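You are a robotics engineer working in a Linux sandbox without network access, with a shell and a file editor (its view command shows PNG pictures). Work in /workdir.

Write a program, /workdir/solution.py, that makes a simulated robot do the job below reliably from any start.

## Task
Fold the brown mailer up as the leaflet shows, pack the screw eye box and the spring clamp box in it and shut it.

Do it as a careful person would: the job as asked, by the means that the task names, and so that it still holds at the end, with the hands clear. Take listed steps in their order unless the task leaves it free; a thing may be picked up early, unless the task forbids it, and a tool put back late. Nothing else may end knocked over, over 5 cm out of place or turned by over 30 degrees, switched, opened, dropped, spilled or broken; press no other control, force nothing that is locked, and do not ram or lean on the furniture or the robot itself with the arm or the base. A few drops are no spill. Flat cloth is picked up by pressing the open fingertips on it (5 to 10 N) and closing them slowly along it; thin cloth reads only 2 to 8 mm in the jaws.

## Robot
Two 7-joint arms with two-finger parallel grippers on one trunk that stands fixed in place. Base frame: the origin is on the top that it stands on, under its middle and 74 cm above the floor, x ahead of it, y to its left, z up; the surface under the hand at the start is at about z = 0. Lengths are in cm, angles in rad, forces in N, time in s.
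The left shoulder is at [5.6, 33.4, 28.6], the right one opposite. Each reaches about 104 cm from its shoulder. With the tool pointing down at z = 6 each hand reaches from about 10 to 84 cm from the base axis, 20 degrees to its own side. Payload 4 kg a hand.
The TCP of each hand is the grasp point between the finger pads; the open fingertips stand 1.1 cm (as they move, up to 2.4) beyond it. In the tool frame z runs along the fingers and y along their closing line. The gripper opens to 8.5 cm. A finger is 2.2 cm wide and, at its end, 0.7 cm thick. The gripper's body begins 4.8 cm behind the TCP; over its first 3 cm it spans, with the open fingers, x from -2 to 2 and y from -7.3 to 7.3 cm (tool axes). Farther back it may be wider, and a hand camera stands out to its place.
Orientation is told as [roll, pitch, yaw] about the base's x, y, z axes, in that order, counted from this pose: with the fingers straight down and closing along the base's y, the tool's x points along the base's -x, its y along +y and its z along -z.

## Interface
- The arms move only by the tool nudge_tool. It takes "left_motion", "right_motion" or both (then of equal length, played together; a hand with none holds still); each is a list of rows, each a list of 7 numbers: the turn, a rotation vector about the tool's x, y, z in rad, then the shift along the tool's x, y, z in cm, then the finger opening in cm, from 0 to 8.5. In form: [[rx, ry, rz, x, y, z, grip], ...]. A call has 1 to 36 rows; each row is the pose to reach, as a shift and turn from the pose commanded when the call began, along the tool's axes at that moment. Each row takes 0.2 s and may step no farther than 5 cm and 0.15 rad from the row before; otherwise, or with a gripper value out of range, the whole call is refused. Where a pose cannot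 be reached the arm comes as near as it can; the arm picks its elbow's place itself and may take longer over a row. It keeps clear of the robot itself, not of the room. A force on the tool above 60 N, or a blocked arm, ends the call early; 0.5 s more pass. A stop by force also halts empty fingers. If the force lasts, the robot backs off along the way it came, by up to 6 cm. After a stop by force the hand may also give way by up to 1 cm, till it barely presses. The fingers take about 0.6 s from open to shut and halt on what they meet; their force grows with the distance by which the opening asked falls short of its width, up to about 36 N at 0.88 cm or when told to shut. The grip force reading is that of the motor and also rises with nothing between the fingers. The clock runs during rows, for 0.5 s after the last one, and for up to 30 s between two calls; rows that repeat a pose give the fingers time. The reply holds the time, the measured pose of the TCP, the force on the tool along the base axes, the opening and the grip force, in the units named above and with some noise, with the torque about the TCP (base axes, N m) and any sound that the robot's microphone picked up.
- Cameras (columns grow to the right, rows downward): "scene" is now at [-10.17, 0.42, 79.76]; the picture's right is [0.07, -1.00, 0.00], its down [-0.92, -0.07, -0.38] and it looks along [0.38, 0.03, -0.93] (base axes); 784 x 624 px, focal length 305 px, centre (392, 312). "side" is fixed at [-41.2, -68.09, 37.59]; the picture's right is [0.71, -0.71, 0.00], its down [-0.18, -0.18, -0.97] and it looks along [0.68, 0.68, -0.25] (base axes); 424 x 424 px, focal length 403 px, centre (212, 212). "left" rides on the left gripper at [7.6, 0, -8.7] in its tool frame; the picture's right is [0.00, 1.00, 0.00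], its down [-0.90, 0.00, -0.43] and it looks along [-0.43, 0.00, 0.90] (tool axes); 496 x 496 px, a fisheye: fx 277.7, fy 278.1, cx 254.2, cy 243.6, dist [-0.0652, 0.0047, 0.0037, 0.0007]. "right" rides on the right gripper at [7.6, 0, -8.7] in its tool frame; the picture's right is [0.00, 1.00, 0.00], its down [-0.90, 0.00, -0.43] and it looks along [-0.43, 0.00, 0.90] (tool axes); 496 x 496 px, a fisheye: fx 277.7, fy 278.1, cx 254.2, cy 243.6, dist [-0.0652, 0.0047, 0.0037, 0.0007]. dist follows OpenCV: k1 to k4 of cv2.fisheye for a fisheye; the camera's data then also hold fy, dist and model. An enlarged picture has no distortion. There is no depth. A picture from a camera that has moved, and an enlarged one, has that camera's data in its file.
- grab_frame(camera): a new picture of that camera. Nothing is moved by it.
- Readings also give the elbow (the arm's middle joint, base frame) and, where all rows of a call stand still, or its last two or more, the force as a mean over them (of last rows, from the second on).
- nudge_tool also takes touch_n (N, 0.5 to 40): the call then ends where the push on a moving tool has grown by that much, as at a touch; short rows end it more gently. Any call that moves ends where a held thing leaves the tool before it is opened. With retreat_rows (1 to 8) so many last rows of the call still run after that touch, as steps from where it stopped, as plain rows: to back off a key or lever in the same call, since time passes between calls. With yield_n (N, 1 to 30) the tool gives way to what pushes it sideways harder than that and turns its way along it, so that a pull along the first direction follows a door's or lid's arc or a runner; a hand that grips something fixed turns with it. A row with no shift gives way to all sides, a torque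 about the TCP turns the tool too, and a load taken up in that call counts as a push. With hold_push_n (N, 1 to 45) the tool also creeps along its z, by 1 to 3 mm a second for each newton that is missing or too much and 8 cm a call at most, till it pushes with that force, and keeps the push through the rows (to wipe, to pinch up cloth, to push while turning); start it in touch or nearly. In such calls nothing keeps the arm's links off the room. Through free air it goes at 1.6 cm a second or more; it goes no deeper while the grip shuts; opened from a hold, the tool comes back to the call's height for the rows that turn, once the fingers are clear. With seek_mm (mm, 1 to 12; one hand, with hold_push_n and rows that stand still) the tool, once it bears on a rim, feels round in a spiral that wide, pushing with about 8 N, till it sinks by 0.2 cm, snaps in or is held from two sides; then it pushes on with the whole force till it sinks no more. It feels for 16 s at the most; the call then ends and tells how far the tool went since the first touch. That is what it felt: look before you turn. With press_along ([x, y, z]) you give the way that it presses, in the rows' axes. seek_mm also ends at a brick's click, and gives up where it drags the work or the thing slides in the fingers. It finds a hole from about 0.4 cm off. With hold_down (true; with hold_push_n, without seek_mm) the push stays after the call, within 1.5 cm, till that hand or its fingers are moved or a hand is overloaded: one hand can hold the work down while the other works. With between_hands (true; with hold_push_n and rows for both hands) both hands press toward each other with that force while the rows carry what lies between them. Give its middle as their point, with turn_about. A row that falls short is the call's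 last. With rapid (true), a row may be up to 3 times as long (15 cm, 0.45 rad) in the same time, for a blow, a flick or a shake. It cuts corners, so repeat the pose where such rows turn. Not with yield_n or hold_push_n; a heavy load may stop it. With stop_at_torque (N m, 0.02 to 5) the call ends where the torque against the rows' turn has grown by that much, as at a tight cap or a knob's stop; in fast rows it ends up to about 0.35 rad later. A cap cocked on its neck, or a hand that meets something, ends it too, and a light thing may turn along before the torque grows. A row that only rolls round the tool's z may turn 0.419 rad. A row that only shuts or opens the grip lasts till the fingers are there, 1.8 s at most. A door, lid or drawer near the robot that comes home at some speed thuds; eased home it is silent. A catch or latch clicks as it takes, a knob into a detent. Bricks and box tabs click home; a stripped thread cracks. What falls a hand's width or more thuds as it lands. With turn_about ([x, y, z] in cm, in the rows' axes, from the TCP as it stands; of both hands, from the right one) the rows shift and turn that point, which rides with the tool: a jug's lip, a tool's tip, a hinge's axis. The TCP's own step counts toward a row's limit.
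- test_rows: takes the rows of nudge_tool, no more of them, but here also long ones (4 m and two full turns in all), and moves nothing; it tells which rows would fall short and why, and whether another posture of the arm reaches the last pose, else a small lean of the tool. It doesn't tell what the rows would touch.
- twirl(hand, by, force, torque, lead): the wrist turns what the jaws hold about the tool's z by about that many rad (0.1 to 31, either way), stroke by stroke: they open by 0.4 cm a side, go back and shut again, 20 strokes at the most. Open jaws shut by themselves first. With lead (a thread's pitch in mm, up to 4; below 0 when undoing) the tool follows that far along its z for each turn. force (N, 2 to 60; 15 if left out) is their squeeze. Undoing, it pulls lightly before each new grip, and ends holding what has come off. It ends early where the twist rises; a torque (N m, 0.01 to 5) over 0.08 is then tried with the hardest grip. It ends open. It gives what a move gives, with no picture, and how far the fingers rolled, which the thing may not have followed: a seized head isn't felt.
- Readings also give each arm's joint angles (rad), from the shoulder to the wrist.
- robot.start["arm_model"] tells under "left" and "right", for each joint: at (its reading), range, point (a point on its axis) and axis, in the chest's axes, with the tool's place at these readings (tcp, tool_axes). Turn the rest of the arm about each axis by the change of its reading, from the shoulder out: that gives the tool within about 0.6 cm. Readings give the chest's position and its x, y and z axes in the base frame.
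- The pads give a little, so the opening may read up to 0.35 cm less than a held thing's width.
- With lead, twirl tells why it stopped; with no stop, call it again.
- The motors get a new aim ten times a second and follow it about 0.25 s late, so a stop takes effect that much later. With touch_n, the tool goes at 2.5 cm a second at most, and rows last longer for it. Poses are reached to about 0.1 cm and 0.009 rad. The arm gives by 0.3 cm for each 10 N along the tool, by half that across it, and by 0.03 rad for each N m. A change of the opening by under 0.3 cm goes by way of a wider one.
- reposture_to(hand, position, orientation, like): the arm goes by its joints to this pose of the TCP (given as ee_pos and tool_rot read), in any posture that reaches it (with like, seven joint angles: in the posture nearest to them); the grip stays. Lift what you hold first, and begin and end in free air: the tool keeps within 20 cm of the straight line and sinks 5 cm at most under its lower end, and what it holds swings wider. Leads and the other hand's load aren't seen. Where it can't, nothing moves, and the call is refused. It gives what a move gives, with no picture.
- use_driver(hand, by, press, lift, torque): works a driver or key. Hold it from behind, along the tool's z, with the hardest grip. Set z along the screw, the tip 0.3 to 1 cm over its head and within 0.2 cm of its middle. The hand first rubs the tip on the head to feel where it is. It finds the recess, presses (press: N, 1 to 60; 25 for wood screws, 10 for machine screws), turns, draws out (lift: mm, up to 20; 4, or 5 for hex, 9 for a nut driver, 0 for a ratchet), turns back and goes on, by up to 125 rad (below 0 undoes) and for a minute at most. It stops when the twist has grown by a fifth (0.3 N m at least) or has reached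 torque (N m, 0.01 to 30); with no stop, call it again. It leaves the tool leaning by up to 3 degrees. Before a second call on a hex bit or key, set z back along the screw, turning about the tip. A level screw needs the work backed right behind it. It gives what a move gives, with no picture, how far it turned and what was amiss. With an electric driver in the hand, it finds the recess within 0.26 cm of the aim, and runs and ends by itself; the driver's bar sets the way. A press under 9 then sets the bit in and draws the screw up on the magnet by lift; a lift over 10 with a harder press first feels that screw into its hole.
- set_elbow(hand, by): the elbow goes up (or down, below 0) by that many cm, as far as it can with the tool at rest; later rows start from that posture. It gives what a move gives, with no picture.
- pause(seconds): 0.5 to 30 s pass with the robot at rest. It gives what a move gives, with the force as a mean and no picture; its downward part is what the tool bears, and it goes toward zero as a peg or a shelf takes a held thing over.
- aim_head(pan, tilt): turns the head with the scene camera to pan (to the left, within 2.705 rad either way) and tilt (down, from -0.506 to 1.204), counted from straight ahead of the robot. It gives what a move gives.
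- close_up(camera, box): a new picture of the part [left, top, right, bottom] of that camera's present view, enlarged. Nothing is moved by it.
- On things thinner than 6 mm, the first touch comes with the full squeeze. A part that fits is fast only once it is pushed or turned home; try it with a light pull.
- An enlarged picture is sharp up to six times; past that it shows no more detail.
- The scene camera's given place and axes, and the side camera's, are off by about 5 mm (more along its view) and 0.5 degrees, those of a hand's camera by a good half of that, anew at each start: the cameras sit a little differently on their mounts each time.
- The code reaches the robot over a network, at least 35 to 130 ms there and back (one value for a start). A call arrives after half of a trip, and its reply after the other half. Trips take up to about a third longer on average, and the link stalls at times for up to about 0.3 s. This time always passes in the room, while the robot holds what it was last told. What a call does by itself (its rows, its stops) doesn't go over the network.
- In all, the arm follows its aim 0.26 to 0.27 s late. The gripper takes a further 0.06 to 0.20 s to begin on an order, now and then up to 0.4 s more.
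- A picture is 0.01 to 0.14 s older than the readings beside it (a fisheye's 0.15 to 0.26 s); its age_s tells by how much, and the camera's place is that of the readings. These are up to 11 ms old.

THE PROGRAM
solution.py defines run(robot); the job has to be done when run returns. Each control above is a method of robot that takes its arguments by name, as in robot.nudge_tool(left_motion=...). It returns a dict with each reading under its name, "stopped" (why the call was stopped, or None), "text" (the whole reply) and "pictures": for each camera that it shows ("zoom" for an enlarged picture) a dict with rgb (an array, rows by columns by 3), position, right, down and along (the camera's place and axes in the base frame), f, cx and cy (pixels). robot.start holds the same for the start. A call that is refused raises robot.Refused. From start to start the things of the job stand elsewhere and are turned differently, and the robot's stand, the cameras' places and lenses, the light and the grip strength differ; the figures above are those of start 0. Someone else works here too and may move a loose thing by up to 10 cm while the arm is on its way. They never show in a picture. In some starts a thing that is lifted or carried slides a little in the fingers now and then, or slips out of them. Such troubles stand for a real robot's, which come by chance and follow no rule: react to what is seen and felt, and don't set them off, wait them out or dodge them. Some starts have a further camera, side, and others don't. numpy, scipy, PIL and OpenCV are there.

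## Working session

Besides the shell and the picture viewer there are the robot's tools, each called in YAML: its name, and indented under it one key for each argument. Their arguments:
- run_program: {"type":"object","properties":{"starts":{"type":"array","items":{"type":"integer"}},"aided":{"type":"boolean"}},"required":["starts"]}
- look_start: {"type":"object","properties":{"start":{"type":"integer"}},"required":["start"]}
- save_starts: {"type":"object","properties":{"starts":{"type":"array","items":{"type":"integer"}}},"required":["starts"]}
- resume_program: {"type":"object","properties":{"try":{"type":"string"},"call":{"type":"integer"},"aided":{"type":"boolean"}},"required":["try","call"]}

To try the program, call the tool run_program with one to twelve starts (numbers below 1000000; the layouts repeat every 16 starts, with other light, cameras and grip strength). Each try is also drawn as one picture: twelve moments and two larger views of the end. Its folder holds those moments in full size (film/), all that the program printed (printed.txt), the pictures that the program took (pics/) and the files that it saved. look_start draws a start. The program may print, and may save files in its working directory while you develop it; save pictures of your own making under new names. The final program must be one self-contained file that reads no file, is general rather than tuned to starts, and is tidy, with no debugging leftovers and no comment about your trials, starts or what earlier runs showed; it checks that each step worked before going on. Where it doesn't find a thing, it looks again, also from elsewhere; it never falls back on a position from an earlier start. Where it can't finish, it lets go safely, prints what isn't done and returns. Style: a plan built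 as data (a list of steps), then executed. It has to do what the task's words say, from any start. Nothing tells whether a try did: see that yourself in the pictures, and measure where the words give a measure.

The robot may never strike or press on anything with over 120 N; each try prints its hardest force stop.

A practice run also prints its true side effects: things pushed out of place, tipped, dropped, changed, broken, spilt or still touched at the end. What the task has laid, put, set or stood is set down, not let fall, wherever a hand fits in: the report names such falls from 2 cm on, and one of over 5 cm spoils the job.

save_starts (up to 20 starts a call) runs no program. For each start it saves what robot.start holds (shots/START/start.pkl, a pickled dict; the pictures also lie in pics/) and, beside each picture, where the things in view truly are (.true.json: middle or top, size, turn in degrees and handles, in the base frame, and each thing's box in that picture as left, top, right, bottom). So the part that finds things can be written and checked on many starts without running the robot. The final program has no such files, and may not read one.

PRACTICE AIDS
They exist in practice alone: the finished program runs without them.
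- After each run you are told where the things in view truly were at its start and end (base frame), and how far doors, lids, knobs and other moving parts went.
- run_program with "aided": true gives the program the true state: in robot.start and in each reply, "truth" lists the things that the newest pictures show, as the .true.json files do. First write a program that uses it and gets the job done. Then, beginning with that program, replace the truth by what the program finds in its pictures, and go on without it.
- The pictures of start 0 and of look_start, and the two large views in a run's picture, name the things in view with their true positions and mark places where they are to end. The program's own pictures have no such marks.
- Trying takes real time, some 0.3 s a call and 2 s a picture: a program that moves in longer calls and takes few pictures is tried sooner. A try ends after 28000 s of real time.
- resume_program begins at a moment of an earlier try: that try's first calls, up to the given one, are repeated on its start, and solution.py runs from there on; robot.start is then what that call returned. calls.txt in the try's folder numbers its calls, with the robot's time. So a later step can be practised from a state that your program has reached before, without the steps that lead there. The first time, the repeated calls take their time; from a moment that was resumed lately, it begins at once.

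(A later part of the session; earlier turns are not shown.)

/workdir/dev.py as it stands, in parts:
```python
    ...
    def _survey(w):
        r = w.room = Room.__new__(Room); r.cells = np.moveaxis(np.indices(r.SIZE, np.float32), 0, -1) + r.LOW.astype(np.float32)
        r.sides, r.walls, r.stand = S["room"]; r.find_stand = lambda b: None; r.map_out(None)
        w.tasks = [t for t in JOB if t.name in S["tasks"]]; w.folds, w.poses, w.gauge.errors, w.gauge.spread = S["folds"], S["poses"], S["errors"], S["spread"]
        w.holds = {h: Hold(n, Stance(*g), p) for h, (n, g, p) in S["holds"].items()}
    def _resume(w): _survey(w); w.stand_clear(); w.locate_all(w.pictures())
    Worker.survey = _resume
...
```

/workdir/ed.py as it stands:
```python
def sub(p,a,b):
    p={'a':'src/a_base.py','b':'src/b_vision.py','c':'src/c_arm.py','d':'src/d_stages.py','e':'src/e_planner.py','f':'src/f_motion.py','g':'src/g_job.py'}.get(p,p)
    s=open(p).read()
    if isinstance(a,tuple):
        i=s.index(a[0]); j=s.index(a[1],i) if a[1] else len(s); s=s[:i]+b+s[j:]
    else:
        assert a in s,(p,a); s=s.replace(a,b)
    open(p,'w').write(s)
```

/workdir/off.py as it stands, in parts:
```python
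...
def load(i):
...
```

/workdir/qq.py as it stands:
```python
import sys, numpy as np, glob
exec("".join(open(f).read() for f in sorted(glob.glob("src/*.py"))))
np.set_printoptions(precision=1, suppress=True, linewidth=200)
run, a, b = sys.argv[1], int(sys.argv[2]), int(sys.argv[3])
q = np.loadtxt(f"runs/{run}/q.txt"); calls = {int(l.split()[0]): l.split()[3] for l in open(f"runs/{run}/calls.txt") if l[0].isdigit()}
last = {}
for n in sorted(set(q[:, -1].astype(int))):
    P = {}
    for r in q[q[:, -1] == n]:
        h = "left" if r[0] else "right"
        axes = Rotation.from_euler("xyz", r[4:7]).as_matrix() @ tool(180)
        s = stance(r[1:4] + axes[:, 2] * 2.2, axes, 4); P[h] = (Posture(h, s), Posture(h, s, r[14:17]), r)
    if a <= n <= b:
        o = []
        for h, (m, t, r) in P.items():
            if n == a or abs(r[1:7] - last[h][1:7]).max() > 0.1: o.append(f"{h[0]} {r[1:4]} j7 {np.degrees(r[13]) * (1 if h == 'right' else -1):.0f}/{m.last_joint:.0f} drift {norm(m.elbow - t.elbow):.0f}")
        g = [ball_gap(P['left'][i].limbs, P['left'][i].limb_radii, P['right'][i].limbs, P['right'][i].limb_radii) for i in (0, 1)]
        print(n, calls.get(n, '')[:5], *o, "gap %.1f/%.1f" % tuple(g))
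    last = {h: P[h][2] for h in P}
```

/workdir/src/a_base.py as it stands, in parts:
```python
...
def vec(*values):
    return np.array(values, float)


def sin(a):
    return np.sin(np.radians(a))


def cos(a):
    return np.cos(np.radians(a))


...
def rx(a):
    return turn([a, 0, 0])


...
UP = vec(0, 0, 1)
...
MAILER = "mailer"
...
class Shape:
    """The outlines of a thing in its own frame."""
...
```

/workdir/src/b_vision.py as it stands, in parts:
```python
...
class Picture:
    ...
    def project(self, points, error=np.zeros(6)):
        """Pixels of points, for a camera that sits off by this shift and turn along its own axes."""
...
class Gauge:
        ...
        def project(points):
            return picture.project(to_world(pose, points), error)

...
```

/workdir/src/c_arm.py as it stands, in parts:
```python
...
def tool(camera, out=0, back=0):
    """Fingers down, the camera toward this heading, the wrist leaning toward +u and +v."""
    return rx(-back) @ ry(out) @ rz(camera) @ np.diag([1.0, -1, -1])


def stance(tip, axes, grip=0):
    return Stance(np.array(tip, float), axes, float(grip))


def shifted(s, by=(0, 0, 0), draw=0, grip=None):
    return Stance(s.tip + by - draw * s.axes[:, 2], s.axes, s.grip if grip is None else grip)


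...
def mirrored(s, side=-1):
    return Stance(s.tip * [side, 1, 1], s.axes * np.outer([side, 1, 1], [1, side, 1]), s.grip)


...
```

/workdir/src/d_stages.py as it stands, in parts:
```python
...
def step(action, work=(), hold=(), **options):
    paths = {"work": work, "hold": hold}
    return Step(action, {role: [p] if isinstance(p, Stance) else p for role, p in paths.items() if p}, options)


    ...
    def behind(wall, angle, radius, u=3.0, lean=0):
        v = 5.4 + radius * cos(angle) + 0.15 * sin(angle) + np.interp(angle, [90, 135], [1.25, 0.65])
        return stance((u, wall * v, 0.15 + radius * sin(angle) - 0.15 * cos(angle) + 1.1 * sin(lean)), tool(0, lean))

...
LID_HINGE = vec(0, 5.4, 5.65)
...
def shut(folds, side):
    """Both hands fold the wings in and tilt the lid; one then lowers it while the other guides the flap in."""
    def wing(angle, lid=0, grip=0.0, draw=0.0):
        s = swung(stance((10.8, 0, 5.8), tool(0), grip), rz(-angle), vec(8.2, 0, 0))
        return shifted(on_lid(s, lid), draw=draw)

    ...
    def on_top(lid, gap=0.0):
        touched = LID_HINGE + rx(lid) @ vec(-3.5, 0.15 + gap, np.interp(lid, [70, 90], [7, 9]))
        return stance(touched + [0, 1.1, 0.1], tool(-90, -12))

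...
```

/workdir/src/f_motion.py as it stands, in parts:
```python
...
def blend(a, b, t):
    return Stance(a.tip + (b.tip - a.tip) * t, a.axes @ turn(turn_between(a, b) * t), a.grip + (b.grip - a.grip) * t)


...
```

```bash
cd /workdir && python3 qq.py 060_start3 246 256; grep -E "^#(24[5-9]|25[0-5]) " runs/060_start3/log.txt | cut -c1-150; for s in 1 3 10; do echo $s; python3 qq.py 060_start$s 1 400 | grep -E "drift (1[2-9]|[2-9][0-9])" | cut -c1-120; grep -c set_elbow runs/060_start$s/calls.txt; done
```

```text
246 nudge l [35.5 21.8  3.8] j7 101/108 drift 0 r [41.1 -3.4 27.1] j7 -136/-140 drift 1 gap 17.2/17.1
247 nudge r [41.3 -3.4 27.4] j7 -136/-140 drift 1 gap 17.3/17.2
248 repos r [29.2  0.3 20.9] j7 -104/-106 drift 1 gap 14.3/14.3
249 nudge gap 14.3/14.3
250 repos r [18.7  0.3 17.4] j7 -66/-71 drift 1 gap 20.1/20.1
251 nudge r [18.6  0.2 14.4] j7 -66/-71 drift 1 gap 20.5/20.5
255 nudge r [25.6 -4.2 10.8] j7 -22/-44 drift 6 gap 23.8/23.8
256 nudge gap 23.8/23.8
#246 t405 carry  err[-0.1  0.1 -0.4]  
#251 t413 reach  R[-16.6  10.3  12. ] F[0 0 0] g0.0   
#254 t413 look  err[-0.2  0.1 -0.4]  270/358,0.01
#255 t418 move  R[-20.2   3.2   8.5] F[ 0  0 -1] g0.0  BW=86 RBE=-64 
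1
200 nudge l [30.   6.3  4.5] j7 -2/-21 drift 13 r [ 36.1 -22.4   4.5] j7 -72/-98 drift 3 gap 30.3/30.3
201 nudge l [30.1  5.3  5. ] j7 -1/-17 drift 13 gap 29.3/29.3
202 nudge l [30.1  4.3  5.2] j7 -0/-13 drift 12 r [ 36.1 -21.6   3.8] j7 -90/-109 drift 3 gap 24.2/24.2
269 repos l [26.8 -6.3 23.4] j7 45/59 drift 22 gap 22.8/22.8
274 nudge l [ 26.  -11.5  19.8] j7 54/146 drift 33 gap 18.1/18.1
275 nudge l [ 28.6 -11.8  18.5] j7 96/93 drift 14 r [ 34.8 -24.4   5.4] j7 -110/-115 drift 0 gap 16.2/16.2
6
3
5
10
298 nudge l [37.5 41.2 18.4] j7 -33/-37 drift 16 gap 15.9/15.9
300 nudge l [37.  41.1 15.6] j7 -108/-109 drift 14 gap 17.3/17.3
7Traceback (most recent call last):
  File "/workdir/qq.py", line 16, in <module>
    if n == a or abs(r[1:7] - last[h][1:7]).max() > 0.1: o.append(f"{h[0]} {r[1:4]} j7 {np.degrees(r[13]) * (1 if h == 'right' else -1):.0f}/{m.last_joint:.0f} drift {norm(m.elbow - t.elbow):.0f}")
                              ~~~~^^^
KeyError: 'left'
```

```bash
cd /workdir && sed -i 's/if n == a or/if n == a or h not in last or/' qq.py; cat > /tmp/w.py <<'EOF'
import sys, numpy as np, glob, pickle
exec("".join(open(f).read() for f in sorted(glob.glob("src/*.py"))))
np.set_printoptions(precision=2, suppress=True, linewidth=200)
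for run in ("060_start3","060_start10","059_start10"):
    S=pickle.load(open(sorted(glob.glob(f"runs/{run}/state*.pkl"))[0],"rb")); print(run,S["room"][1], S["room"][2])
    q = np.loadtxt(f"runs/{run}/q.txt"); n,o=S["room"][1][0]
    r=q[q[:,0]==0]; g=o-r[:,14:17]@n
    i=np.argsort(g)[:14]; print([(int(r[k,-1]),round(float(g[k]),1)) for k in i])
    if run=="060_start3":
        for k in np.flatnonzero((r[:,-1]>=250)&(r[:,-1]<=260)): print(int(r[k,-1]), r[k,14:17], round(g[k],1), np.degrees(r[k,7:14]).round())
EOF
python3 /tmp/w.py
```

```text
060_start3 [(array([0.72, 0.7 , 0.  ]), np.float64(97.00320262709626)), (array([ 0.7 , -0.72,  0.  ]), np.float64(44.75517470624317))] (array([ 56.27,  27.92, 233.  ]), np.float64(21.09949146020458))
[(173, 78.3), (35, 78.3), (39, 78.3), (63, 78.5), (65, 78.8), (64, 78.8), (75, 78.8), (59, 78.9), (71, 79.0), (51, 79.3), (47, 79.3), (67, 79.6), (69, 79.7), (68, 79.7)]
250 [ 10.25 -26.    69.74] 107.8 [ 63.  11.  -4. 123.  -5.  36. -66.]
251 [ 11.53 -23.74  69.18] 105.3 [ 63.  15.  -4. 126.  -5.  30. -66.]
255 [ 20.48 -27.72  67.78] 101.7 [ 22.  22. -24. 134. -26.  15. -22.]
256 [ 20.48 -27.72  67.78] 101.7 [ 22.  22. -24. 134. -26.  15. -22.]
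257 [ 20.48 -27.72  67.78] 101.7 [ 22.  22. -24. 134. -26.  15. -22.]
258 [ 12.32 -31.54  70.02] 110.2 [ 19.   9. -22. 130. -24.  32. -24.]
259 [ 12.29 -31.46  70.04] 110.2 [ 19.   9. -22. 130. -24.  32. -24.]
260 [  4.56 -34.    70.71] 117.5 [ 21.  -2. -19. 115.  -1.  67. -41.]
060_start10 [(array([0.71, 0.71, 0.  ]), np.float64(97.58072428971145)), (array([ 0.71, -0.71,  0.  ]), np.float64(45.9619457815084))] (array([ 49.04,  18.82, 216.  ]), np.float64(21.10060455803002))
[(125, 76.6), (344, 76.9), (345, 77.0), (100, 79.4), (99, 79.4), (105, 79.5), (96, 79.5), (95, 79.5), (59, 79.6), (92, 79.7), (58, 79.7), (93, 79.7), (127, 79.7), (94, 79.8)]
059_start10 [(array([0.71, 0.71, 0.  ]), np.float64(97.58072428971145)), (array([ 0.71, -0.71,  0.  ]), np.float64(45.9619457815084))] (array([ 49.04,  18.82, 216.  ]), np.float64(21.10060455803002))
[(156, 76.8), (82, 79.2), (75, 79.3), (81, 79.3), (80, 79.3), (77, 79.4), (61, 79.4), (84, 79.5), (85, 79.5), (83, 79.5), (79, 79.5), (58, 79.5), (60, 79.6), (59, 79.6)]
```

```bash
cd /workdir && cat > /tmp/w.py <<'EOF'
import sys, numpy as np, glob, pickle, os
exec("".join(open(f).read() for f in sorted(glob.glob("src/*.py"))))
np.set_printoptions(precision=2, suppress=True, linewidth=200)
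ims=[]
for run in ("060_start3","059_start3","060_start10","059_start10"):
    S=pickle.load(open(sorted(glob.glob(f"runs/{run}/state*.pkl"),key=os.path.getmtime)[-1],"rb"))
    q = np.loadtxt(f"runs/{run}/q.txt"); n,o=S["room"][1][1]
    r=q[q[:,0]==0]; g=o-r[:,14:17]@n
    i=np.unique(g.round(1),return_index=True)[1][:7]; print(run,[(int(r[k,-1]),round(float(g[k]),1),int(np.degrees(r[k,7]))) for k in i], S["errors"][0])
    if run.startswith("060"):
        t=pickle.load(open(f"shots/{run[9:]}/start.pkl","rb")); p=Picture("scene",t["pictures"]["scene"]); im=np.ascontiguousarray(t["pictures"]["scene"]["rgb"][...,::-1])
        d=vec(-n[1],n[0],0); px=p.project(n*o+np.linspace(-40,90,27)[:,None]*d)
        for x in px: cv2.circle(im,tuple(x.astype(int)),1,(0,0,255),-1)
        ims.append(im[100:,330:])
cv2.imwrite("v/o.png",np.hstack(ims))
EOF
python3 /tmp/w.py
```

```text
060_start3 [(255, 10.6, 22), (170, 10.9, 33), (274, 11.5, 24), (258, 13.6, 18), (165, 15.2, 41), (175, 15.9, 43), (153, 16.4, 67)] [ 0.1  -0.03  2.24 -0.22  0.19 -0.28]
059_start3 [(137, 9.3, 32), (146, 11.2, 35), (144, 11.3, 35), (140, 11.7, 35), (138, 13.1, 39), (130, 13.5, 36), (118, 16.3, 83)] [ 0.26 -0.15  2.16 -0.28  0.02 -0.27]
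060_start10 [(345, 12.5, 37), (231, 12.7, 94), (254, 14.2, 90), (363, 17.6, 41), (24, 17.7, 45), (314, 17.8, 47), (357, 18.2, 45)] [-0.13  0.47 -0.31 -0.5  -0.33  0.59]
059_start10 [(156, 6.2, 29), (40, 13.3, 32), (39, 13.8, 30), (42, 14.5, 32), (38, 14.6, 30), (43, 16.3, 31), (44, 17.3, 40)] [-0.24  0.56 -0.13 -0.4  -0.32  0.67]
```

View /workdir/v/o.png

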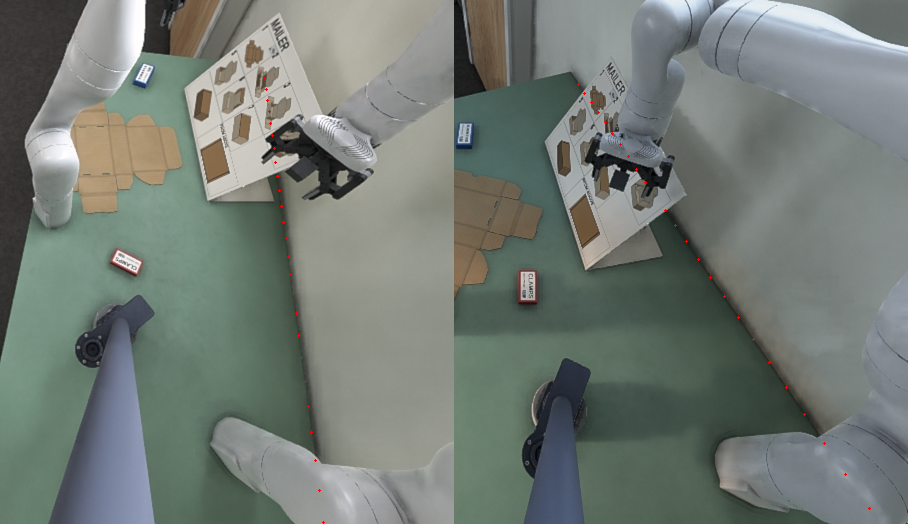

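```bash
cd /workdir && sed -n 1,60p geo.py | cut -c1-220
```

```text
# offline geometry: card point cloud, hand distance field
from lib import *
I=np.interp
def poly(P,s=0.3):
    P=np.array(P,np.float32); lo,hi=P.min(0),P.max(0)
    G=[(x,y) for x in np.arange(lo[0],hi[0],s) for y in np.arange(lo[1],hi[1],s) if cv2.pointPolygonTest(P,(float(x),float(y)),False)>0]
    for a,c in zip(P,np.roll(P,-1,0)): G+=list(np.linspace(a,c,int(np.linalg.norm(a-c)/s*1.5)+2))
    G=np.array(G); return np.c_[G,np.full(len(G),0.15)]
def rect(a,b,c,d): return [(a,c),(b,c),(b,d),(a,d)]
PAN={'B':(None,None,None,poly(rect(-9.3,9.3,-5.4,5.4))),
 'FW':('B',(0,-5.4),(-1,0),poly(rect(-9,9,-10.8,-5.4))),'BW':('B',(0,5.4),(1,0),poly(rect(-9,9,5.4,10.9))),
 'L':('BW',(0,10.9),(1,0),poly(rect(-8.2,8.2,10.9,21.3))),'TF':('L',(0,21.3),(1,0),poly([(-7.7,21.3),(7.7,21.3),(7.7,24.3),(7.1,25.4),(6,26),(-6,26),(-7.1,25.4),(-7.7,24.3)]))}
for n,s in(('R',1),('L',-1)):
    m=lambda P,t=1:poly([(s*x,t*y) for x,y in P]); ear=[(9,5.7),(13.85,5.7),(13.85,9.1),(11.4,10.5),(9,10.6)]
    PAN[n+'FE']=('FW',(s*9,0),(0,-s),m(ear,-1)); PAN[n+'BE']=('BW',(s*9,0),(0,-s),m(ear))
    PAN[n+'LW']=('L',(s*8.2,0),(0,-s),m([(8.2,11.1),(9.5,11.4),(10.5,12.2),(12.7,15.5),(12.7,18.9),(8.2,20.5)]))
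    PAN[n+'OW']=('B',(s*9.3,0),(0,-s),m(rect(9.3,14.8,-5.5,5.5))); PAN[n+'WT']=(n+'OW',(s*14.8,0),(0,-s),m(rect(14.8,15.5,-5.3,5.3)))
    PAN[n+'IW']=(n+'WT',(s*15.5,0),(0,-s),m([(15.5,-5.1),(20.6,-4.8),(20.6,-3.8),(20.9,-3.8),(20.9,-1.85),(20.6,-1.85),(20.6,1.85),(20.9,1.85),(20.9,3.8),(20.6,3.8),(20.6,4.8),(15.5,5.1)]))
def place(k,P,ang):
    while PAN[k][0]:
        par,o,ax,_=PAN[k]; o=A(*o,0.15); P=Rot.from_rotvec(A(*ax,0)*D(ang.get(k,0))).apply(P-o)+o; k=par
    return P
def card(**ang): return {k:place(k,v[3],ang) for k,v in PAN.items()}
def parts(g):
    t=tip(g); o=g/2; kn=(I(g,[0,4,8.5],[5.55,6.4,6.8]),I(g,[0,4,8.5],[8.9,9.7,10.0])); L={}
    for n,s in(('+',1),('-',-1)):
        L['pad'+n]=('b',(0,s*(o+.325),1.95),(1.1,.325,1.95)); L['fin'+n]=('b',(0,s*(o+.95),2.45),(.8,.3,1.75))
        L['fol'+n]=('c',(s*(o+.6),4.3),(s*(o+2.1),5),.55,1.35); L['cpl'+n]=('c',(s*(o+2.1),5),(s*kn[0],kn[1]),.6,1.4)
        L['ink'+n]=('c',(s*(o+.6),4.3),(s*1.3,7.5+t),.55,1.85); L['drv'+n]=('c',(s*kn[0],kn[1]),(s*3,8.5+t),.6,1.4)
    L['palm']=('c',(-1.3,7.6+t),(1.3,7.6+t),2.8,1.75); L['body']=('z',3.75,10.2+t,14+t); L['wrist']=('z',4.7,14+t,34+t)
    L['bbox']=('b',(-4.2,0,10.35+t),(1.1,1.7,1.85)); L['cam']=('b',(8.05,0,10.05+t),(1.65,1.7,1.65)); L['mod']=('b',(5.5,0,15.3+t),(2.2,4.3,1.3))
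    return L
def sdf(P,p,R,g):
    Q=(P-p)@R*A(1,1,-1); out={}
    def comb(*d): d=np.stack(d,1); return np.linalg.norm(np.maximum(d,0),axis=1)+np.minimum(d.max(1),0)
    for k,q in parts(g).items():
        if q[0]=='b': out[k]=comb(*(abs(Q-q[1])-q[2]).T)
        elif q[0]=='z': out[k]=comb(np.hypot(Q[:,0],Q[:,1])-q[1],abs(Q[:,2]-(q[2]+q[3])/2)-(q[3]-q[2])/2)
        else:
            a,c=A(*q[1]),A(*q[2]); t=np.clip((Q[:,1:]-a)@(c-a)/((c-a)@(c-a)),0,1)
            out[k]=comb(np.linalg.norm(Q[:,1:]-a-t[:,None]*(c-a),axis=1)-q[3],abs(Q[:,0])-q[4])
    return out
def near(wp,m=0.5,tag='',**ang):
    S=[]
    for k,P in card(**ang).items():
        for n,d in sdf(P,A(*wp[0]),wp[1],wp[2]).items():
            if d.min()-0.15<m: S.append(f'{k}/{n}:{d.min()-0.15:.1f}')
    print(tag,A(*wp[0]),*S)
def fit(wp,k,dirn,gap=0,**ang):
    """slide the waypoint along dirn (from far) till the hand touches panel k"""
    P=place(k,PAN[k][3],ang); d=A(*dirn)/np.linalg.norm(dirn); p=A(*wp[0])-1.5*d
    for _ in range(12): p=p+d*(min(x.min() for x in sdf(P,p,wp[1],wp[2]).values())-0.15-gap)
    return (p,wp[1],wp[2])
def ear(sg,t,e,th,**kw):
    k='LR'[sg>0]+'FB'[t>0]+'E'; w=earwp(sg,t,e,th,**kw)
    return fit(w,k,(-sg*sind(e),-t*cosd(e),0),**{k:e,'FW':th,'BW':th})
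def bear(sg,e,th):
    E=[-15,0,25,50,70,90,120,160]
    g=I(e,E,[8.5,8.5,7,4.3,2,0,0,0]); lu=I(e,E,[13,13,13,12,8,3,0,0]); lv=I(e,E,[0,0,6,16,19,20,20,21]); d=I(e,E,[4.3,4.3,4.3,4.1,3.9,3.7,3.5,3.4])
    R=T(90-90*sg,sg*lu,-lv); p=wallpt(1,th,sg*(9+d*cosd(e)+1.0*sind(e)),2.2,d*sind(e)-1.0*cosd(e)); p[2]=1.8+g*sind(lv)*.8
```

```bash
cd /workdir && cat > gg.py <<'EOF'
import glob, geo
exec("".join(open(f).read() for f in sorted(glob.glob("src/*.py"))))
np.set_printoptions(precision=1, suppress=True, linewidth=200)
def near(s, m=0.6, tag="", **a): geo.near(tuple(s), m, tag, **a)
G = np.stack(np.meshgrid(np.arange(-6, 10, .4), np.arange(-8, 8.1, .4), np.arange(0, 36, .4)), -1).reshape(-1, 3)
def skin(g, C={}):
    if g not in C:
        d = np.min(list(geo.sdf(G * [1, 1, -1], np.zeros(3), np.eye(3), g).values()), 0); C[g] = (G * [1, 1, -1])[(d < 0.05) & (d > -0.35)]
    return C[g]
def hands(a, b):
    D = geo.sdf(a.tip + skin(round(a.grip)) @ a.axes.T, *b); k = min(D, key=lambda k: D[k].min()); return f"{k}:{D[k].min():.1f}"
EOF
cat > /tmp/a.py <<'EOF'
exec(open('gg.py').read())
P=[stance(t,tool(*a),g) for t,a,g in (((17.6,7.8,8),(30,19,6),8.5),((17.6,7.8,1.7),(30,19,6),8.5),((14.4,6.9,1.6),(32,25,6),8.5),((15.2,4.6,1.3),(30,19,6),8.5),((13.9,1.3,1.3),(10,18,4),8))]
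for a,b in zip(P,P[1:]):
    for t in (0,.5):
        for bw in (80,94): near(blend(a,b,t),.5,bw,BW=bw,FW=90,RBE=-45)
EOF
python3 /tmp/a.py
```

```text
80 [17.6  7.8  8. ]
94 [17.6  7.8  8. ]
80 [17.6  7.8  4.8]
94 [17.6  7.8  4.8]
80 [17.6  7.8  1.7]
94 [17.6  7.8  1.7]
80 [16.   7.3  1.6] RIW/pad+:0.4
94 [16.   7.3  1.6] RIW/pad+:0.4
80 [14.4  6.9  1.6] RIW/pad+:0.2
94 [14.4  6.9  1.6] RIW/pad+:0.2
80 [14.8  5.8  1.5] RBE/pad-:-0.4 RBE/fin-:0.2 RIW/pad+:0.3
94 [14.8  5.8  1.5] RBE/pad-:0.3 RIW/pad+:0.3
80 [15.2  4.6  1.3] RBE/pad-:0.1 RBE/fin-:-0.1 RIW/pad+:0.3
94 [15.2  4.6  1.3] RBE/pad-:-0.2 RBE/fin-:-0.1 RLW/bbox:0.3 RIW/pad+:0.3
80 [14.6  2.9  1.3]
94 [14.6  2.9  1.3] RBE/fin-:0.4
```

```bash
cd /workdir && python3 - <<'EOF'
from ed import sub
sub('d','''        ((17.8, 5.7, 1.6), (30, 17, 6), 8.5), ((15.5, 5.1, 1.2), (32, 18, 6), 8.5), ((13.9, 1.3, 1.3), (10, 18, 4), 8),
        ((11.6, 0.4, 1.4), (-18, 18, -2), 6), ((9.6, 0.5, 1.6), (-50, 12, -11), 4.5), ((7.2, 1.4, 1.5), (-85, 7, -16), 4),
        ((5, 1.7''','''        ((17.6, 7.8, 1.7), (30, 19, 6), 8.5), ((14.4, 6.9, 1.7), (32, 25, 6), 8.5), ((15.2, 4.6, 1.3), (30, 20, 6), 8.5),
        ((13.9, 1.3, 1.3), (10, 18, 4), 8), ((11.6, 0.4, 1.4), (-18, 18, -2), 6), ((9.6, 0.5, 1.6), (-50, 12, -11), 4.5),
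        ((7.2, 1.4, 1.5), (-85, 7, -16), 4), ((5, 1.7''')
sub('d','''        step("move", work=behind(1, 167, 6), pace=0.04),
        step("wait", seconds=3),''','''        step("move", work=behind(1, 165, 6), pace=0.04),
        step("wait", seconds=2.5),''')
sub('d','''    ears_bent = {(ear, s): -12 for ear in ("front ear", "back ear") for s in (1, -1)}''','''    ears_bent = {(ear, s): angle for ear, angle in (("front ear", -11), ("back ear", -27)) for s in (1, -1)}''')
sub('d',('    def on_top(lid, gap=0.0):','    drawn = wing('),'''    def on_top(lid, radius, gap=0.0):
        return stance(LID_HINGE + rx(lid) @ vec(-1.5, 0.15 + gap, radius) + [0, 1.1, 0.2], tool(-90, -18))

    def guide(v, z):
        """The fingers' rear face is at v."""
        return stance((1.5, v - 1.1, z), tool(-90, 18, -6))

''')
sub('d',('        step("move", hold=[mirrored(s) for s in away]','    ]\n    after = {**folds, "front": 90, "back": 90, "lid"'),'''        step("move", hold=[mirrored(s) for s in away] + [stance((-13, 2, 14), tool(-90, -8)), on_top(42, 6.5, 2), on_top(42, 6.5)],
             pace=3),
        step("move", work=away + [stance((12, -6, 18), tool(-90, 8, -6)), guide(-5.3, 18)], pace=3),
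        step("move", hold=on_top(52, 5), work=guide(-6, 16.5), pace=0.6),
        step("move", work=[guide(-6.6, 13), guide(-6.6, 11.4), guide(-6.2, 10), guide(-6, 7.5)], pace=1),
        step("move", work=guide(-4.6, 6.3), pace=0.5),
        step("move", hold=on_top(70, 5.5), pace=0.25),
        step("move", hold=on_top(76, 6), work=guide(-5.6, 6.4), pace=0.4),
        step("move", hold=[on_top(80, 8.5), on_top(89, 9)], work=[guide(-7, 8), shifted(guide(-8, 12), (4, 0, 0))], pace=1.2),
        step("press", hold=on_top(90, 9), push=(0, 0, -7)),
        step("move", hold=on_top(90, 9, 6)),
''')
sub('b','''        gaps += [offset - self.cells @ normal for normal, offset in self.walls]''','''        gaps += [offset - 1 - self.cells @ (normal + self.ELBOW_PLAY * UP) for normal, offset in self.walls]''')
sub('b','''= 42, 20, 27, 64
''','''= 42, 20, 27, 64
    ELBOW_PLAY = 0.06  # The elbows stray, so a wall's margin grows with the height.
''')
EOF
cat > /tmp/a.py <<'EOF'
exec(open('gg.py').read())
S=shut({},1).steps; now={}
for i,(a,paths,o) in enumerate(S):
    for k in range(max(map(len,paths.values()),default=0)):
        old=dict(now); now.update({h:p[min(k,len(p)-1)] for h,p in paths.items()})
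        if i>4: print(i,k,[hands(*(blend(old[h],now[h],t) for h in now)) for t in (.5,1)],end="; ")
EOF
python3 /tmp/a.py; ls runs/060_start1/state28*; ./mk 9 0 runs/060_start1/state284.pkl
```

```text
5 0 ['drv-:4.0', 'drv-:3.7']; 5 1 ['drv-:3.7', 'drv-:3.7']; 5 2 ['drv-:3.7', 'drv-:3.7']; 5 3 ['drv-:4.3', 'cpl-:5.4']; 5 4 ['cpl-:7.5', 'drv-:9.6']; 5 5 ['cpl-:10.8', 'cpl-:14.2']; 5 6 ['cpl-:10.7', 'ink-:8.1']; 5 7 ['cpl-:7.4', 'cpl-:6.6']; 6 0 ['cpl-:6.6', 'cpl-:6.4']; 6 1 ['cpl-:6.4', 'cpl-:6.4']; 6 2 ['cpl-:6.4', 'cpl-:6.4']; 6 3 ['cam:6.3', 'cam:5.7']; 6 4 ['cam:7.7', 'cam:9.8']; 6 5 ['cpl-:9.8', 'mod:9.8']; 6 6 ['mod:5.4', 'mod:1.4']; 7 0 ['mod:1.7', 'mod:2.2']; 8 0 ['mod:2.6', 'cam:2.6']; 8 1 ['cam:2.4', 'cam:2.1']; 8 2 ['cam:1.9', 'cam:1.8']; 8 3 ['cam:1.9', 'cam:2.5']; 9 0 ['cam:2.9', 'cam:3.4']; 10 0 ['cam:2.9', 'drv-:2.5']; 11 0 ['cam:2.3', 'cam:2.2']; 12 0 ['cam:1.9', 'cam:1.7']; 12 1 ['cam:4.2', 'mod:5.1']; 13 0 ['mod:5.0', 'mod:5.0']; 14 0 ['cpl-:5.2', 'cpl-:5.1']; runs/060_start1/state282.pkl
runs/060_start1/state284.pkl
17:23:35
```

```bash
cd /workdir && python3 - <<'EOF'
from ed import sub
sub('d','''[stance((12, -6, 18), tool(-90, 8, -6)), guide(-5.3, 18)], pace=3),
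        step("move", hold=on_top(52, 5), work=guide(-6, 16.5), pace=0.6),
        step("move", work=[guide(-6.6, 13)''','''[stance((12, -7, 16.5), tool(-90, 8, -6))], pace=3),
        step("move", hold=on_top(52, 5), pace=0.5),
        step("move", work=guide(-5.8, 16.5)),
        step("move", work=[guide(-6.6, 13)''')
EOF
./mk 9 0 runs/060_start1/state284.pkl
```

```text
17:23:42
```

resume_program:
  try: "060_start1"
  call: 284
  aided: true

```text
start 1: the program ran to its end; ended at 505 s after 2 calls; force stops 0; side effects: none; picture: runs/061_start1/film.png
truly, at the start (base frame, cm): brown mailer middle [22.4, -18.3, 0.2], turned 121.0 degrees; screw eye box middle [19.0, -56.7, 1.0], turned 118.0 degrees; brown mailer inside top [22.1, -18.5, 0.3], turned 121.0 degrees; spring clamp box middle [17.7, 12.7, 0.9], turned -158.0 degrees; brown mailer front wall middle [29.4, -14.1, 0.2], turned to 0.0 degrees (shut 90.0, open 0.0); brown mailer right front ear middle [23.3, -4.4, 0.2], turned to -0.0 degrees (shut 90.0, open 0.0); brown mailer left front ear middle [35.2, -23.8, 0.2], turned to -0.0 degrees (shut 90.0, open 0.0); brown mailer right outer wall middle [16.1, -8.0, 0.2], turned to -0.0 degrees (shut 90.0, open 0.0); brown mailer right wall top middle [14.5, -5.4, 0.2], turned to 0.0 degrees (shut 90.0, open 0.0); brown mailer right inner wall middle [12.9, -2.8, 0.2], turned to 0.0 degrees (shut 90.0, open 0.0); brown mailer left outer wall middle [28.7, -28.6, 0.2], turned to -0.0 degrees (shut 90.0, open 0.0); brown mailer left wall top middle [30.3, -31.3, 0.2], turned to 0.0 degrees (shut 90.0, open 0.0); brown mailer back wall middle [15.5, -22.6, 0.2], turned to -0.0 degrees (shut 90.0, open 0.0); brown mailer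 right back ear middle [9.7, -12.8, 0.2], turned to 0.0 degrees (shut 90.0, open 0.0); brown mailer left inner wall middle [31.9, -33.9, 0.2], turned to 0.0 degrees (shut 90.0, open 0.0); brown mailer left back ear middle [21.5, -32.2, 0.2], turned to 0.0 degrees (shut 90.0, open 0.0)
truly, at the end (base frame, cm): brown mailer middle [30.5, -8.3, 0.2], turned 81.0 degrees; screw eye box middle [29.8, -11.9, 1.3], turned 171.0 degrees; brown mailer inside top [30.1, -8.3, 0.3], turned 81.0 degrees; spring clamp box middle [30.8, -5.2, 1.2], turned 171.0 degrees; brown mailer left wall top middle [29.2, -17.3, 5.7], turned to 80.4 degrees (shut 90.0, open 0.0); brown mailer left front ear middle [32.2, -17.7, 2.8], turned to 89.5 degrees (shut 90.0, open 0.0); brown mailer front wall middle [35.9, -9.2, 2.9], turned to 90.0 degrees (shut 90.0, open 0.0); brown mailer left inner wall middle [29.2, -16.9, 3.1], turned to 98.8 degrees (shut 90.0, open 0.0); brown mailer left outer wall middle [29.1, -17.6, 2.9], turned to 89.6 degrees (shut 90.0, open 0.0); brown mailer left lid wing middle [23.9, -17.6, 11.0], turned to 5.6 degrees (shut 90.0, open 0.0); brown mailer lid middle [25.2, -7.5, 10.9], turned to -1.3 degrees (shut 90.0, open 0.0); brown mailer left back ear middle [26.2, -16.8, 2.7], turned to 89.5 degrees (shut 90.0, open 0.0); brown mailer tuck flap middle [25.5, -7.6, 18.5], turned to 8.5 degrees (shut 90.0, open 0.0); brown mailer back wall middle [25.2, -7.5, 2.9], turned to 90.6 degrees (shut 90.0, open 0.0); brown mailer right wall top middle [31.9, 0.6, 5.7], turned to 81.7 degrees (shut 90.0, open 0.0); brown mailer right front ear middle [34.9, 0.1, 2.8], turned to 89.5 degrees (shut 90.0, open 0.0)
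truly, parts that move: brown mailer front wall turns from 90 (shut) to 0 (open) degrees: 0 at the start, 0 to 149.3 on the way, 90 at the end; brown mailer right front ear turns from 90 (shut) to 0 (open) degrees: -0 at the start, -29.1 to 160.3 on the way, 89.5 at the end; brown mailer left front ear turns from 90 (shut) to 0 (open) degrees: -0 at the start, -29.1 to 161 on the way, 89.5 at the end; brown mailer right outer wall turns from 90 (shut) to 0 (open) degrees: -0 at the start, -0 to 90.4 on the way, 89.5 at the end; brown mailer right wall top turns from 90 (shut) to 0 (open) degrees: 0 at the start, -0.2 to 81.8 on the way, 81.7 at the end; brown mailer right inner wall turns from 90 (shut) to 0 (open) degrees: 0 at the start, 0 to 109.5 on the way, 97.4 at the end; brown mailer left outer wall turns from 90 (shut) to 0 (open) degrees: -0 at the start, -0 to 89.9 on the way, 89.6 at the end; brown mailer left wall top turns from 90 (shut) to 0 (open) degrees: 0 at the start, 0 to 80.5 on the way, 80.4 at the end
CRASH
```

```bash
cd /workdir; tail -12 runs/061_start1/log.txt | cut -c1-160
```

```text
  File "solution.py", line 1460, in park
    if self.travel(hand, from_polar(hand, spot, self.arms.aim[hand].grip)):
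       ~~~~~~~~~~~^^^^^^^^^^^^^^^^^^^^^^^^^^^^^^^^^^^^^^^^^^^^^^^^^^^^^^^^
  File "solution.py", line 1426, in travel
    margin, corners = self.route(hand, goal)
                      ~~~~~~~~~~^^^^^^^^^^^^
  File "solution.py", line 1422, in route
    card = cKDTree(to_world(self.poses[MAILER], self.card.cloud))
                                                ^^^^^^^^^^^^^^^
AttributeError: 'NoneType' object has no attribute 'cloud'

END 2 505.0 2 BW=91 FW=90 LBE=90 LFE=90 LIW=99 LLW=6 LOW=90 LWT=80 RFE=90 RIW=97 RWT=82 TF=8
```

```bash
cd /workdir && python3 - <<'EOF'
from ed import sub
sub('dev.py','''S["holds"].items()}
    def _resume''','''S["holds"].items()}; w.card = Shape(MAILER, w.folds)
    def _resume''')
EOF
./mk 9 0 runs/060_start1/state284.pkl
```

```text
17:43:10
```

resume_program:
  try: "060_start1"
  call: 284
  aided: true

```text
start 1: the program ran to its end; ended at 549 s after 31 calls; force stops 0; side effects: none; picture: runs/062_start1/film.png
truly, at the start (base frame, cm): brown mailer middle [22.4, -18.3, 0.2], turned 121.0 degrees; screw eye box middle [19.0, -56.7, 1.0], turned 118.0 degrees; brown mailer inside top [22.1, -18.5, 0.3], turned 121.0 degrees; spring clamp box middle [17.7, 12.7, 0.9], turned -158.0 degrees; brown mailer front wall middle [29.4, -14.1, 0.2], turned to 0.0 degrees (shut 90.0, open 0.0); brown mailer right front ear middle [23.3, -4.4, 0.2], turned to -0.0 degrees (shut 90.0, open 0.0); brown mailer left front ear middle [35.2, -23.8, 0.2], turned to -0.0 degrees (shut 90.0, open 0.0); brown mailer right outer wall middle [16.1, -8.0, 0.2], turned to -0.0 degrees (shut 90.0, open 0.0); brown mailer right wall top middle [14.5, -5.4, 0.2], turned to 0.0 degrees (shut 90.0, open 0.0); brown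 mailer right inner wall middle [12.9, -2.8, 0.2], turned to 0.0 degrees (shut 90.0, open 0.0); brown mailer left outer wall middle [28.7, -28.6, 0.2], turned to -0.0 degrees (shut 90.0, open 0.0); brown mailer left wall top middle [30.3, -31.3, 0.2], turned to 0.0 degrees (shut 90.0, open 0.0); brown mailer back wall middle [15.5, -22.6, 0.2], turned to -0.0 degrees (shut 90.0, open 0.0); brown mailer right back ear middle [9.7, -12.8, 0.2], turned to 0.0 degrees (shut 90.0, open 0.0); brown mailer left inner wall middle [31.9, -33.9, 0.2], turned to 0.0 degrees (shut 90.0, open 0.0); brown mailer left back ear middle [21.5, -32.2, 0.2], turned to 0.0 degrees (shut 90.0, open 0.0)
truly, at the end (base frame, cm): brown mailer middle [29.5, -7.3, 0.2], turned 68.0 degrees; screw eye box middle [28.2, -10.9, 1.3], turned 157.0 degrees; brown mailer inside top [29.1, -7.2, 0.3], turned 68.0 degrees; spring clamp box middle [30.8, -4.4, 1.2], turned 159.0 degrees; brown mailer tuck flap middle [35.8, -9.8, 9.9], turned to 17.2 degrees (shut 90.0, open 0.0); brown mailer lid middle [29.1, -7.2, 7.7], turned to 66.0 degrees (shut 90.0, open 0.0); brown mailer right lid wing middle [32.9, 0.2, 5.9], turned to 88.1 degrees (shut 90.0, open 0.0); brown mailer right wall top middle [32.8, 1.1, 5.7], turned to 81.7 degrees (shut 90.0, open 0.0); brown mailer front wall middle [34.5, -9.3, 2.9], turned to 89.9 degrees (shut 90.0, open 0.0); brown mailer right inner wall middle [32.7, 0.7, 3.1], turned to 97.4 degrees (shut 90.0, open 0.0); brown mailer right outer wall middle [33.0, 1.4, 2.9], turned to 89.5 degrees (shut 90.0, open 0.0); brown mailer left lid wing middle [26.8, -15.1, 5.9], turned to 88.2 degrees (shut 90.0, open 0.0); brown mailer back wall middle [24.5, -5.3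, 2.9], turned to 91.4 degrees (shut 90.0, open 0.0); brown mailer left wall top middle [26.1, -15.7, 5.7], turned to 80.3 degrees (shut 90.0, open 0.0); brown mailer left inner wall middle [26.3, -15.3, 3.1], turned to 98.8 degrees (shut 90.0, open 0.0); brown mailer left outer wall middle [26.0, -16.0, 2.9], turned to 89.6 degrees (shut 90.0, open 0.0)
truly, parts that move: brown mailer front wall turns from 90 (shut) to 0 (open) degrees: 0 at the start, 0 to 90 on the way, 89.9 at the end; brown mailer right front ear turns from 90 (shut) to 0 (open) degrees: -0 at the start, -0 to 89.5 on the way, 89.5 at the end; brown mailer left front ear turns from 90 (shut) to 0 (open) degrees: -0 at the start, -0 to -0 on the way, -0 at the end; brown mailer right outer wall turns from 90 (shut) to 0 (open) degrees: -0 at the start, -0 to 89.6 on the way, 89.5 at the end; brown mailer right wall top turns from 90 (shut) to 0 (open) degrees: 0 at the start, 0 to 81.7 on the way, 81.7 at the end; brown mailer right inner wall turns from 90 (shut) to 0 (open) degrees: 0 at the start, 0 to 97.4 on the way, 97.4 at the end; brown mailer left outer wall turns from 90 (shut) to 0 (open) degrees: -0 at the start, -0 to 89.6 on the way, 89.6 at the end; brown mailer left wall top turns from 90 (shut) to 0 (open) degrees: 0 at the start, 0 to 80.4 on the way, 80.3 at the end
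```

```bash
cd /workdir; ./lg 1 30 190
```

```text
runs/062_start1
 seen/true LWT 90/80
#9 reach R[-11.1 5.3 17.7] g4.5 L[10.8 5.7 17.3] g4.5 BW=91 FW=90 LIW=99 LLW=6 LOW=90 LWT=80 RFE=90 RIW=97 ROW=90 RWT=82 TF=8 
 seen/true LWT 90/80
#12 look err[-0 -0 0.1] 392/417,0.01
#13 R[-10.8 5.4 11.4] F[-3 0 3] g0.3 L[10.9 5.2 11.6] F[1 1 2] g0.3 LLW=-1 
#16 R[-8.2 -0.6 8.2] F[2 1 2] g0.3 L[8.2 -0.7 8.3] F[-3 -1 0] g0.3 LLW=89 L=40 RLW=90 
#17 L[1.5 2 11] g0.0 RLW=87 
#18 R[-12 -7 16.5] g0.0 LLW=86 L=37 
#19 L[1.3 2.8 9.4] F[-3 2 4] g0.0 L=44 
#20 R[-1.3 -6.8 16.6] g0.0 
#21 R[-1.4 -8.5 7.5] F[0 -1 3] g0.0 err[-0 -1.2 2.1] L=63 TF=66 
#22 R[-1.3 -8.9 6.3] F[-1 -1 3] g0.0 err[-0.1 -3 5.1] L=68 TF=63 
#23 L[1.3 -1.7 8] g0.0 err[-0.1 -3.1 5.1] L=74 TF=51 
#24 R[-1.1 -9.9 6.3] g0.0 L[1.4 -2.3 7.6] F[0 1 2] g0.0 err[-0.1 -3.1 5.1] L=77 TF=34 
#25 R[-4.1 -11.4 11.9] g0.0 L[1.5 -3.4 6.4] F[0 1 2] g0.0 err[-0.6 -1.3 13.1] L=85 TF=23 
#27 press L[1.5 -3.4 6.1] F[-1 1 6] g0.0 err[-0.6 -1.3 13.1] TF=18 
#28 L[1.7 -3.4 12.1] g0.0 err[-0.6 -1.3 13.1] L=66 
 seen/true LWT 90/80 TF 37/17
TROUBLE 31 shut the lid finish "shut the lid" did not take
#31 finish shut the lid 297/321,0.01
END 31 548.4 5 BW=91 FW=90 LIW=99 LLW=88 LOW=90 LWT=80 L=66 RFE=90 RIW=97 RLW=88 ROW=90 RWT=82 TF=17
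```

```bash
cd /workdir; python3 - <<'EOF'
from ed import sub
sub('d',('    def on_top(lid, radius','    drawn = wing('),'''    def brace(lid, gap=0.0):
        """One finger backs the mailer from behind while the other bears on the lid."""
        return stance((2.2, 4.75 + gap / 3, 4.1 + 3.45 * cos(lid) / sin(lid) + gap), tool(-118, -21, 12), 8.5)

    def guide(v, z):
        """The shut fingers, with their rear edge at v."""
        return stance((0.3, v - 1.1, z + 0.2), tool(-90, 18, -4))

''')
sub('d',('        step("move", hold=[mirrored(s) for s in away]','    ]\n    after = {**folds, "front": 90, "back": 90, "lid"'),'''        step("move", hold=[mirrored(s) for s in away] + [stance((-13, 5, 14), tool(-100, -8), 4), brace(42, 4), brace(42, 1)],
             pace=3),
        step("move", hold=brace(43, 0.2), pace=1),
        step("move", work=away + [stance((12, -7, 16.5), tool(-90, 8, -6))], pace=3),
        step("move", hold=brace(58), pace=0.4),
        step("move", work=guide(-5.3, 16)),
        step("move", work=[guide(-6.6, 14), guide(-7.5, 12.5), guide(-7.85, 10.5), guide(-7.65, 8.65)], pace=0.8),
        step("move", work=[guide(-6.95, 7.6)], pace=0.5),
        step("move", work=[guide(-6, 7.5), guide(-4.6, 7.6)], pace=0.5),
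        step("move", work=guide(-4.4, 6.1), pace=0.5),
        step("move", hold=brace(80), pace=0.2),
        step("move", work=[guide(-6, 6.3), guide(-6.2, 11), guide(-2.5, 11), guide(-2.5, 9)], pace=2),
        step("move", work=guide(-2.5, 6.1), pace=0.5),
        step("press", work=guide(-2.5, 5.8), push=(0, 0, -7)),
        step("move", work=guide(-2.5, 11), hold=brace(80, 6)),
''')
EOF
python3 /tmp/a.py; ./mk 9 0 runs/060_start1/state284.pkl
```

```text
5 0 ['drv-:4.0', 'drv-:3.7']; 5 1 ['drv-:3.7', 'drv-:3.7']; 5 2 ['drv-:3.7', 'drv-:3.7']; 5 3 ['drv-:4.3', 'cpl-:5.4']; 5 4 ['cpl-:7.5', 'drv-:9.6']; 5 5 ['cpl-:10.9', 'cpl-:14.7']; 5 6 ['fin-:9.5', 'pad-:5.6']; 5 7 ['pad-:4.5', 'pad-:3.2']; 6 0 ['pad-:2.9', 'pad-:2.7']; 7 0 ['pad-:2.5', 'pad-:2.3']; 7 1 ['pad-:2.3', 'pad-:2.3']; 7 2 ['pad-:2.3', 'pad-:2.3']; 7 3 ['pad-:3.2', 'fin-:4.8']; 7 4 ['fin-:5.6', 'fin-:7.5']; 7 5 ['cpl-:8.6', 'cpl-:10.0']; 8 0 ['cpl-:10.2', 'cpl-:10.4']; 9 0 ['cpl-:8.0', 'cam:4.8']; 10 0 ['cam:5.0', 'cam:5.4']; 10 1 ['cam:5.9', 'cam:6.4']; 10 2 ['cam:6.4', 'cam:6.3']; 10 3 ['cam:6.1', 'cam:5.8']; 11 0 ['cam:5.5', 'cam:5.1']; 12 0 ['cam:4.6', 'cam:4.2']; 12 1 ['cam:3.6', 'cam:3.0']; 13 0 ['cam:2.8', 'cam:2.6']; 14 0 ['cam:2.7', 'cam:2.9']; 15 0 ['cam:3.6', 'cam:4.3']; 15 1 ['cam:4.9', 'cam:5.4']; 15 2 ['mod:4.0', 'mod:2.2']; 15 3 ['mod:2.2', 'mod:2.3']; 16 0 ['cpl-:2.3', 'cpl-:1.7']; 17 0 ['cpl-:1.7', 'cpl-:1.6']; 18 0 ['cam:2.1', 'cam:2.7']; 17:48:38
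```

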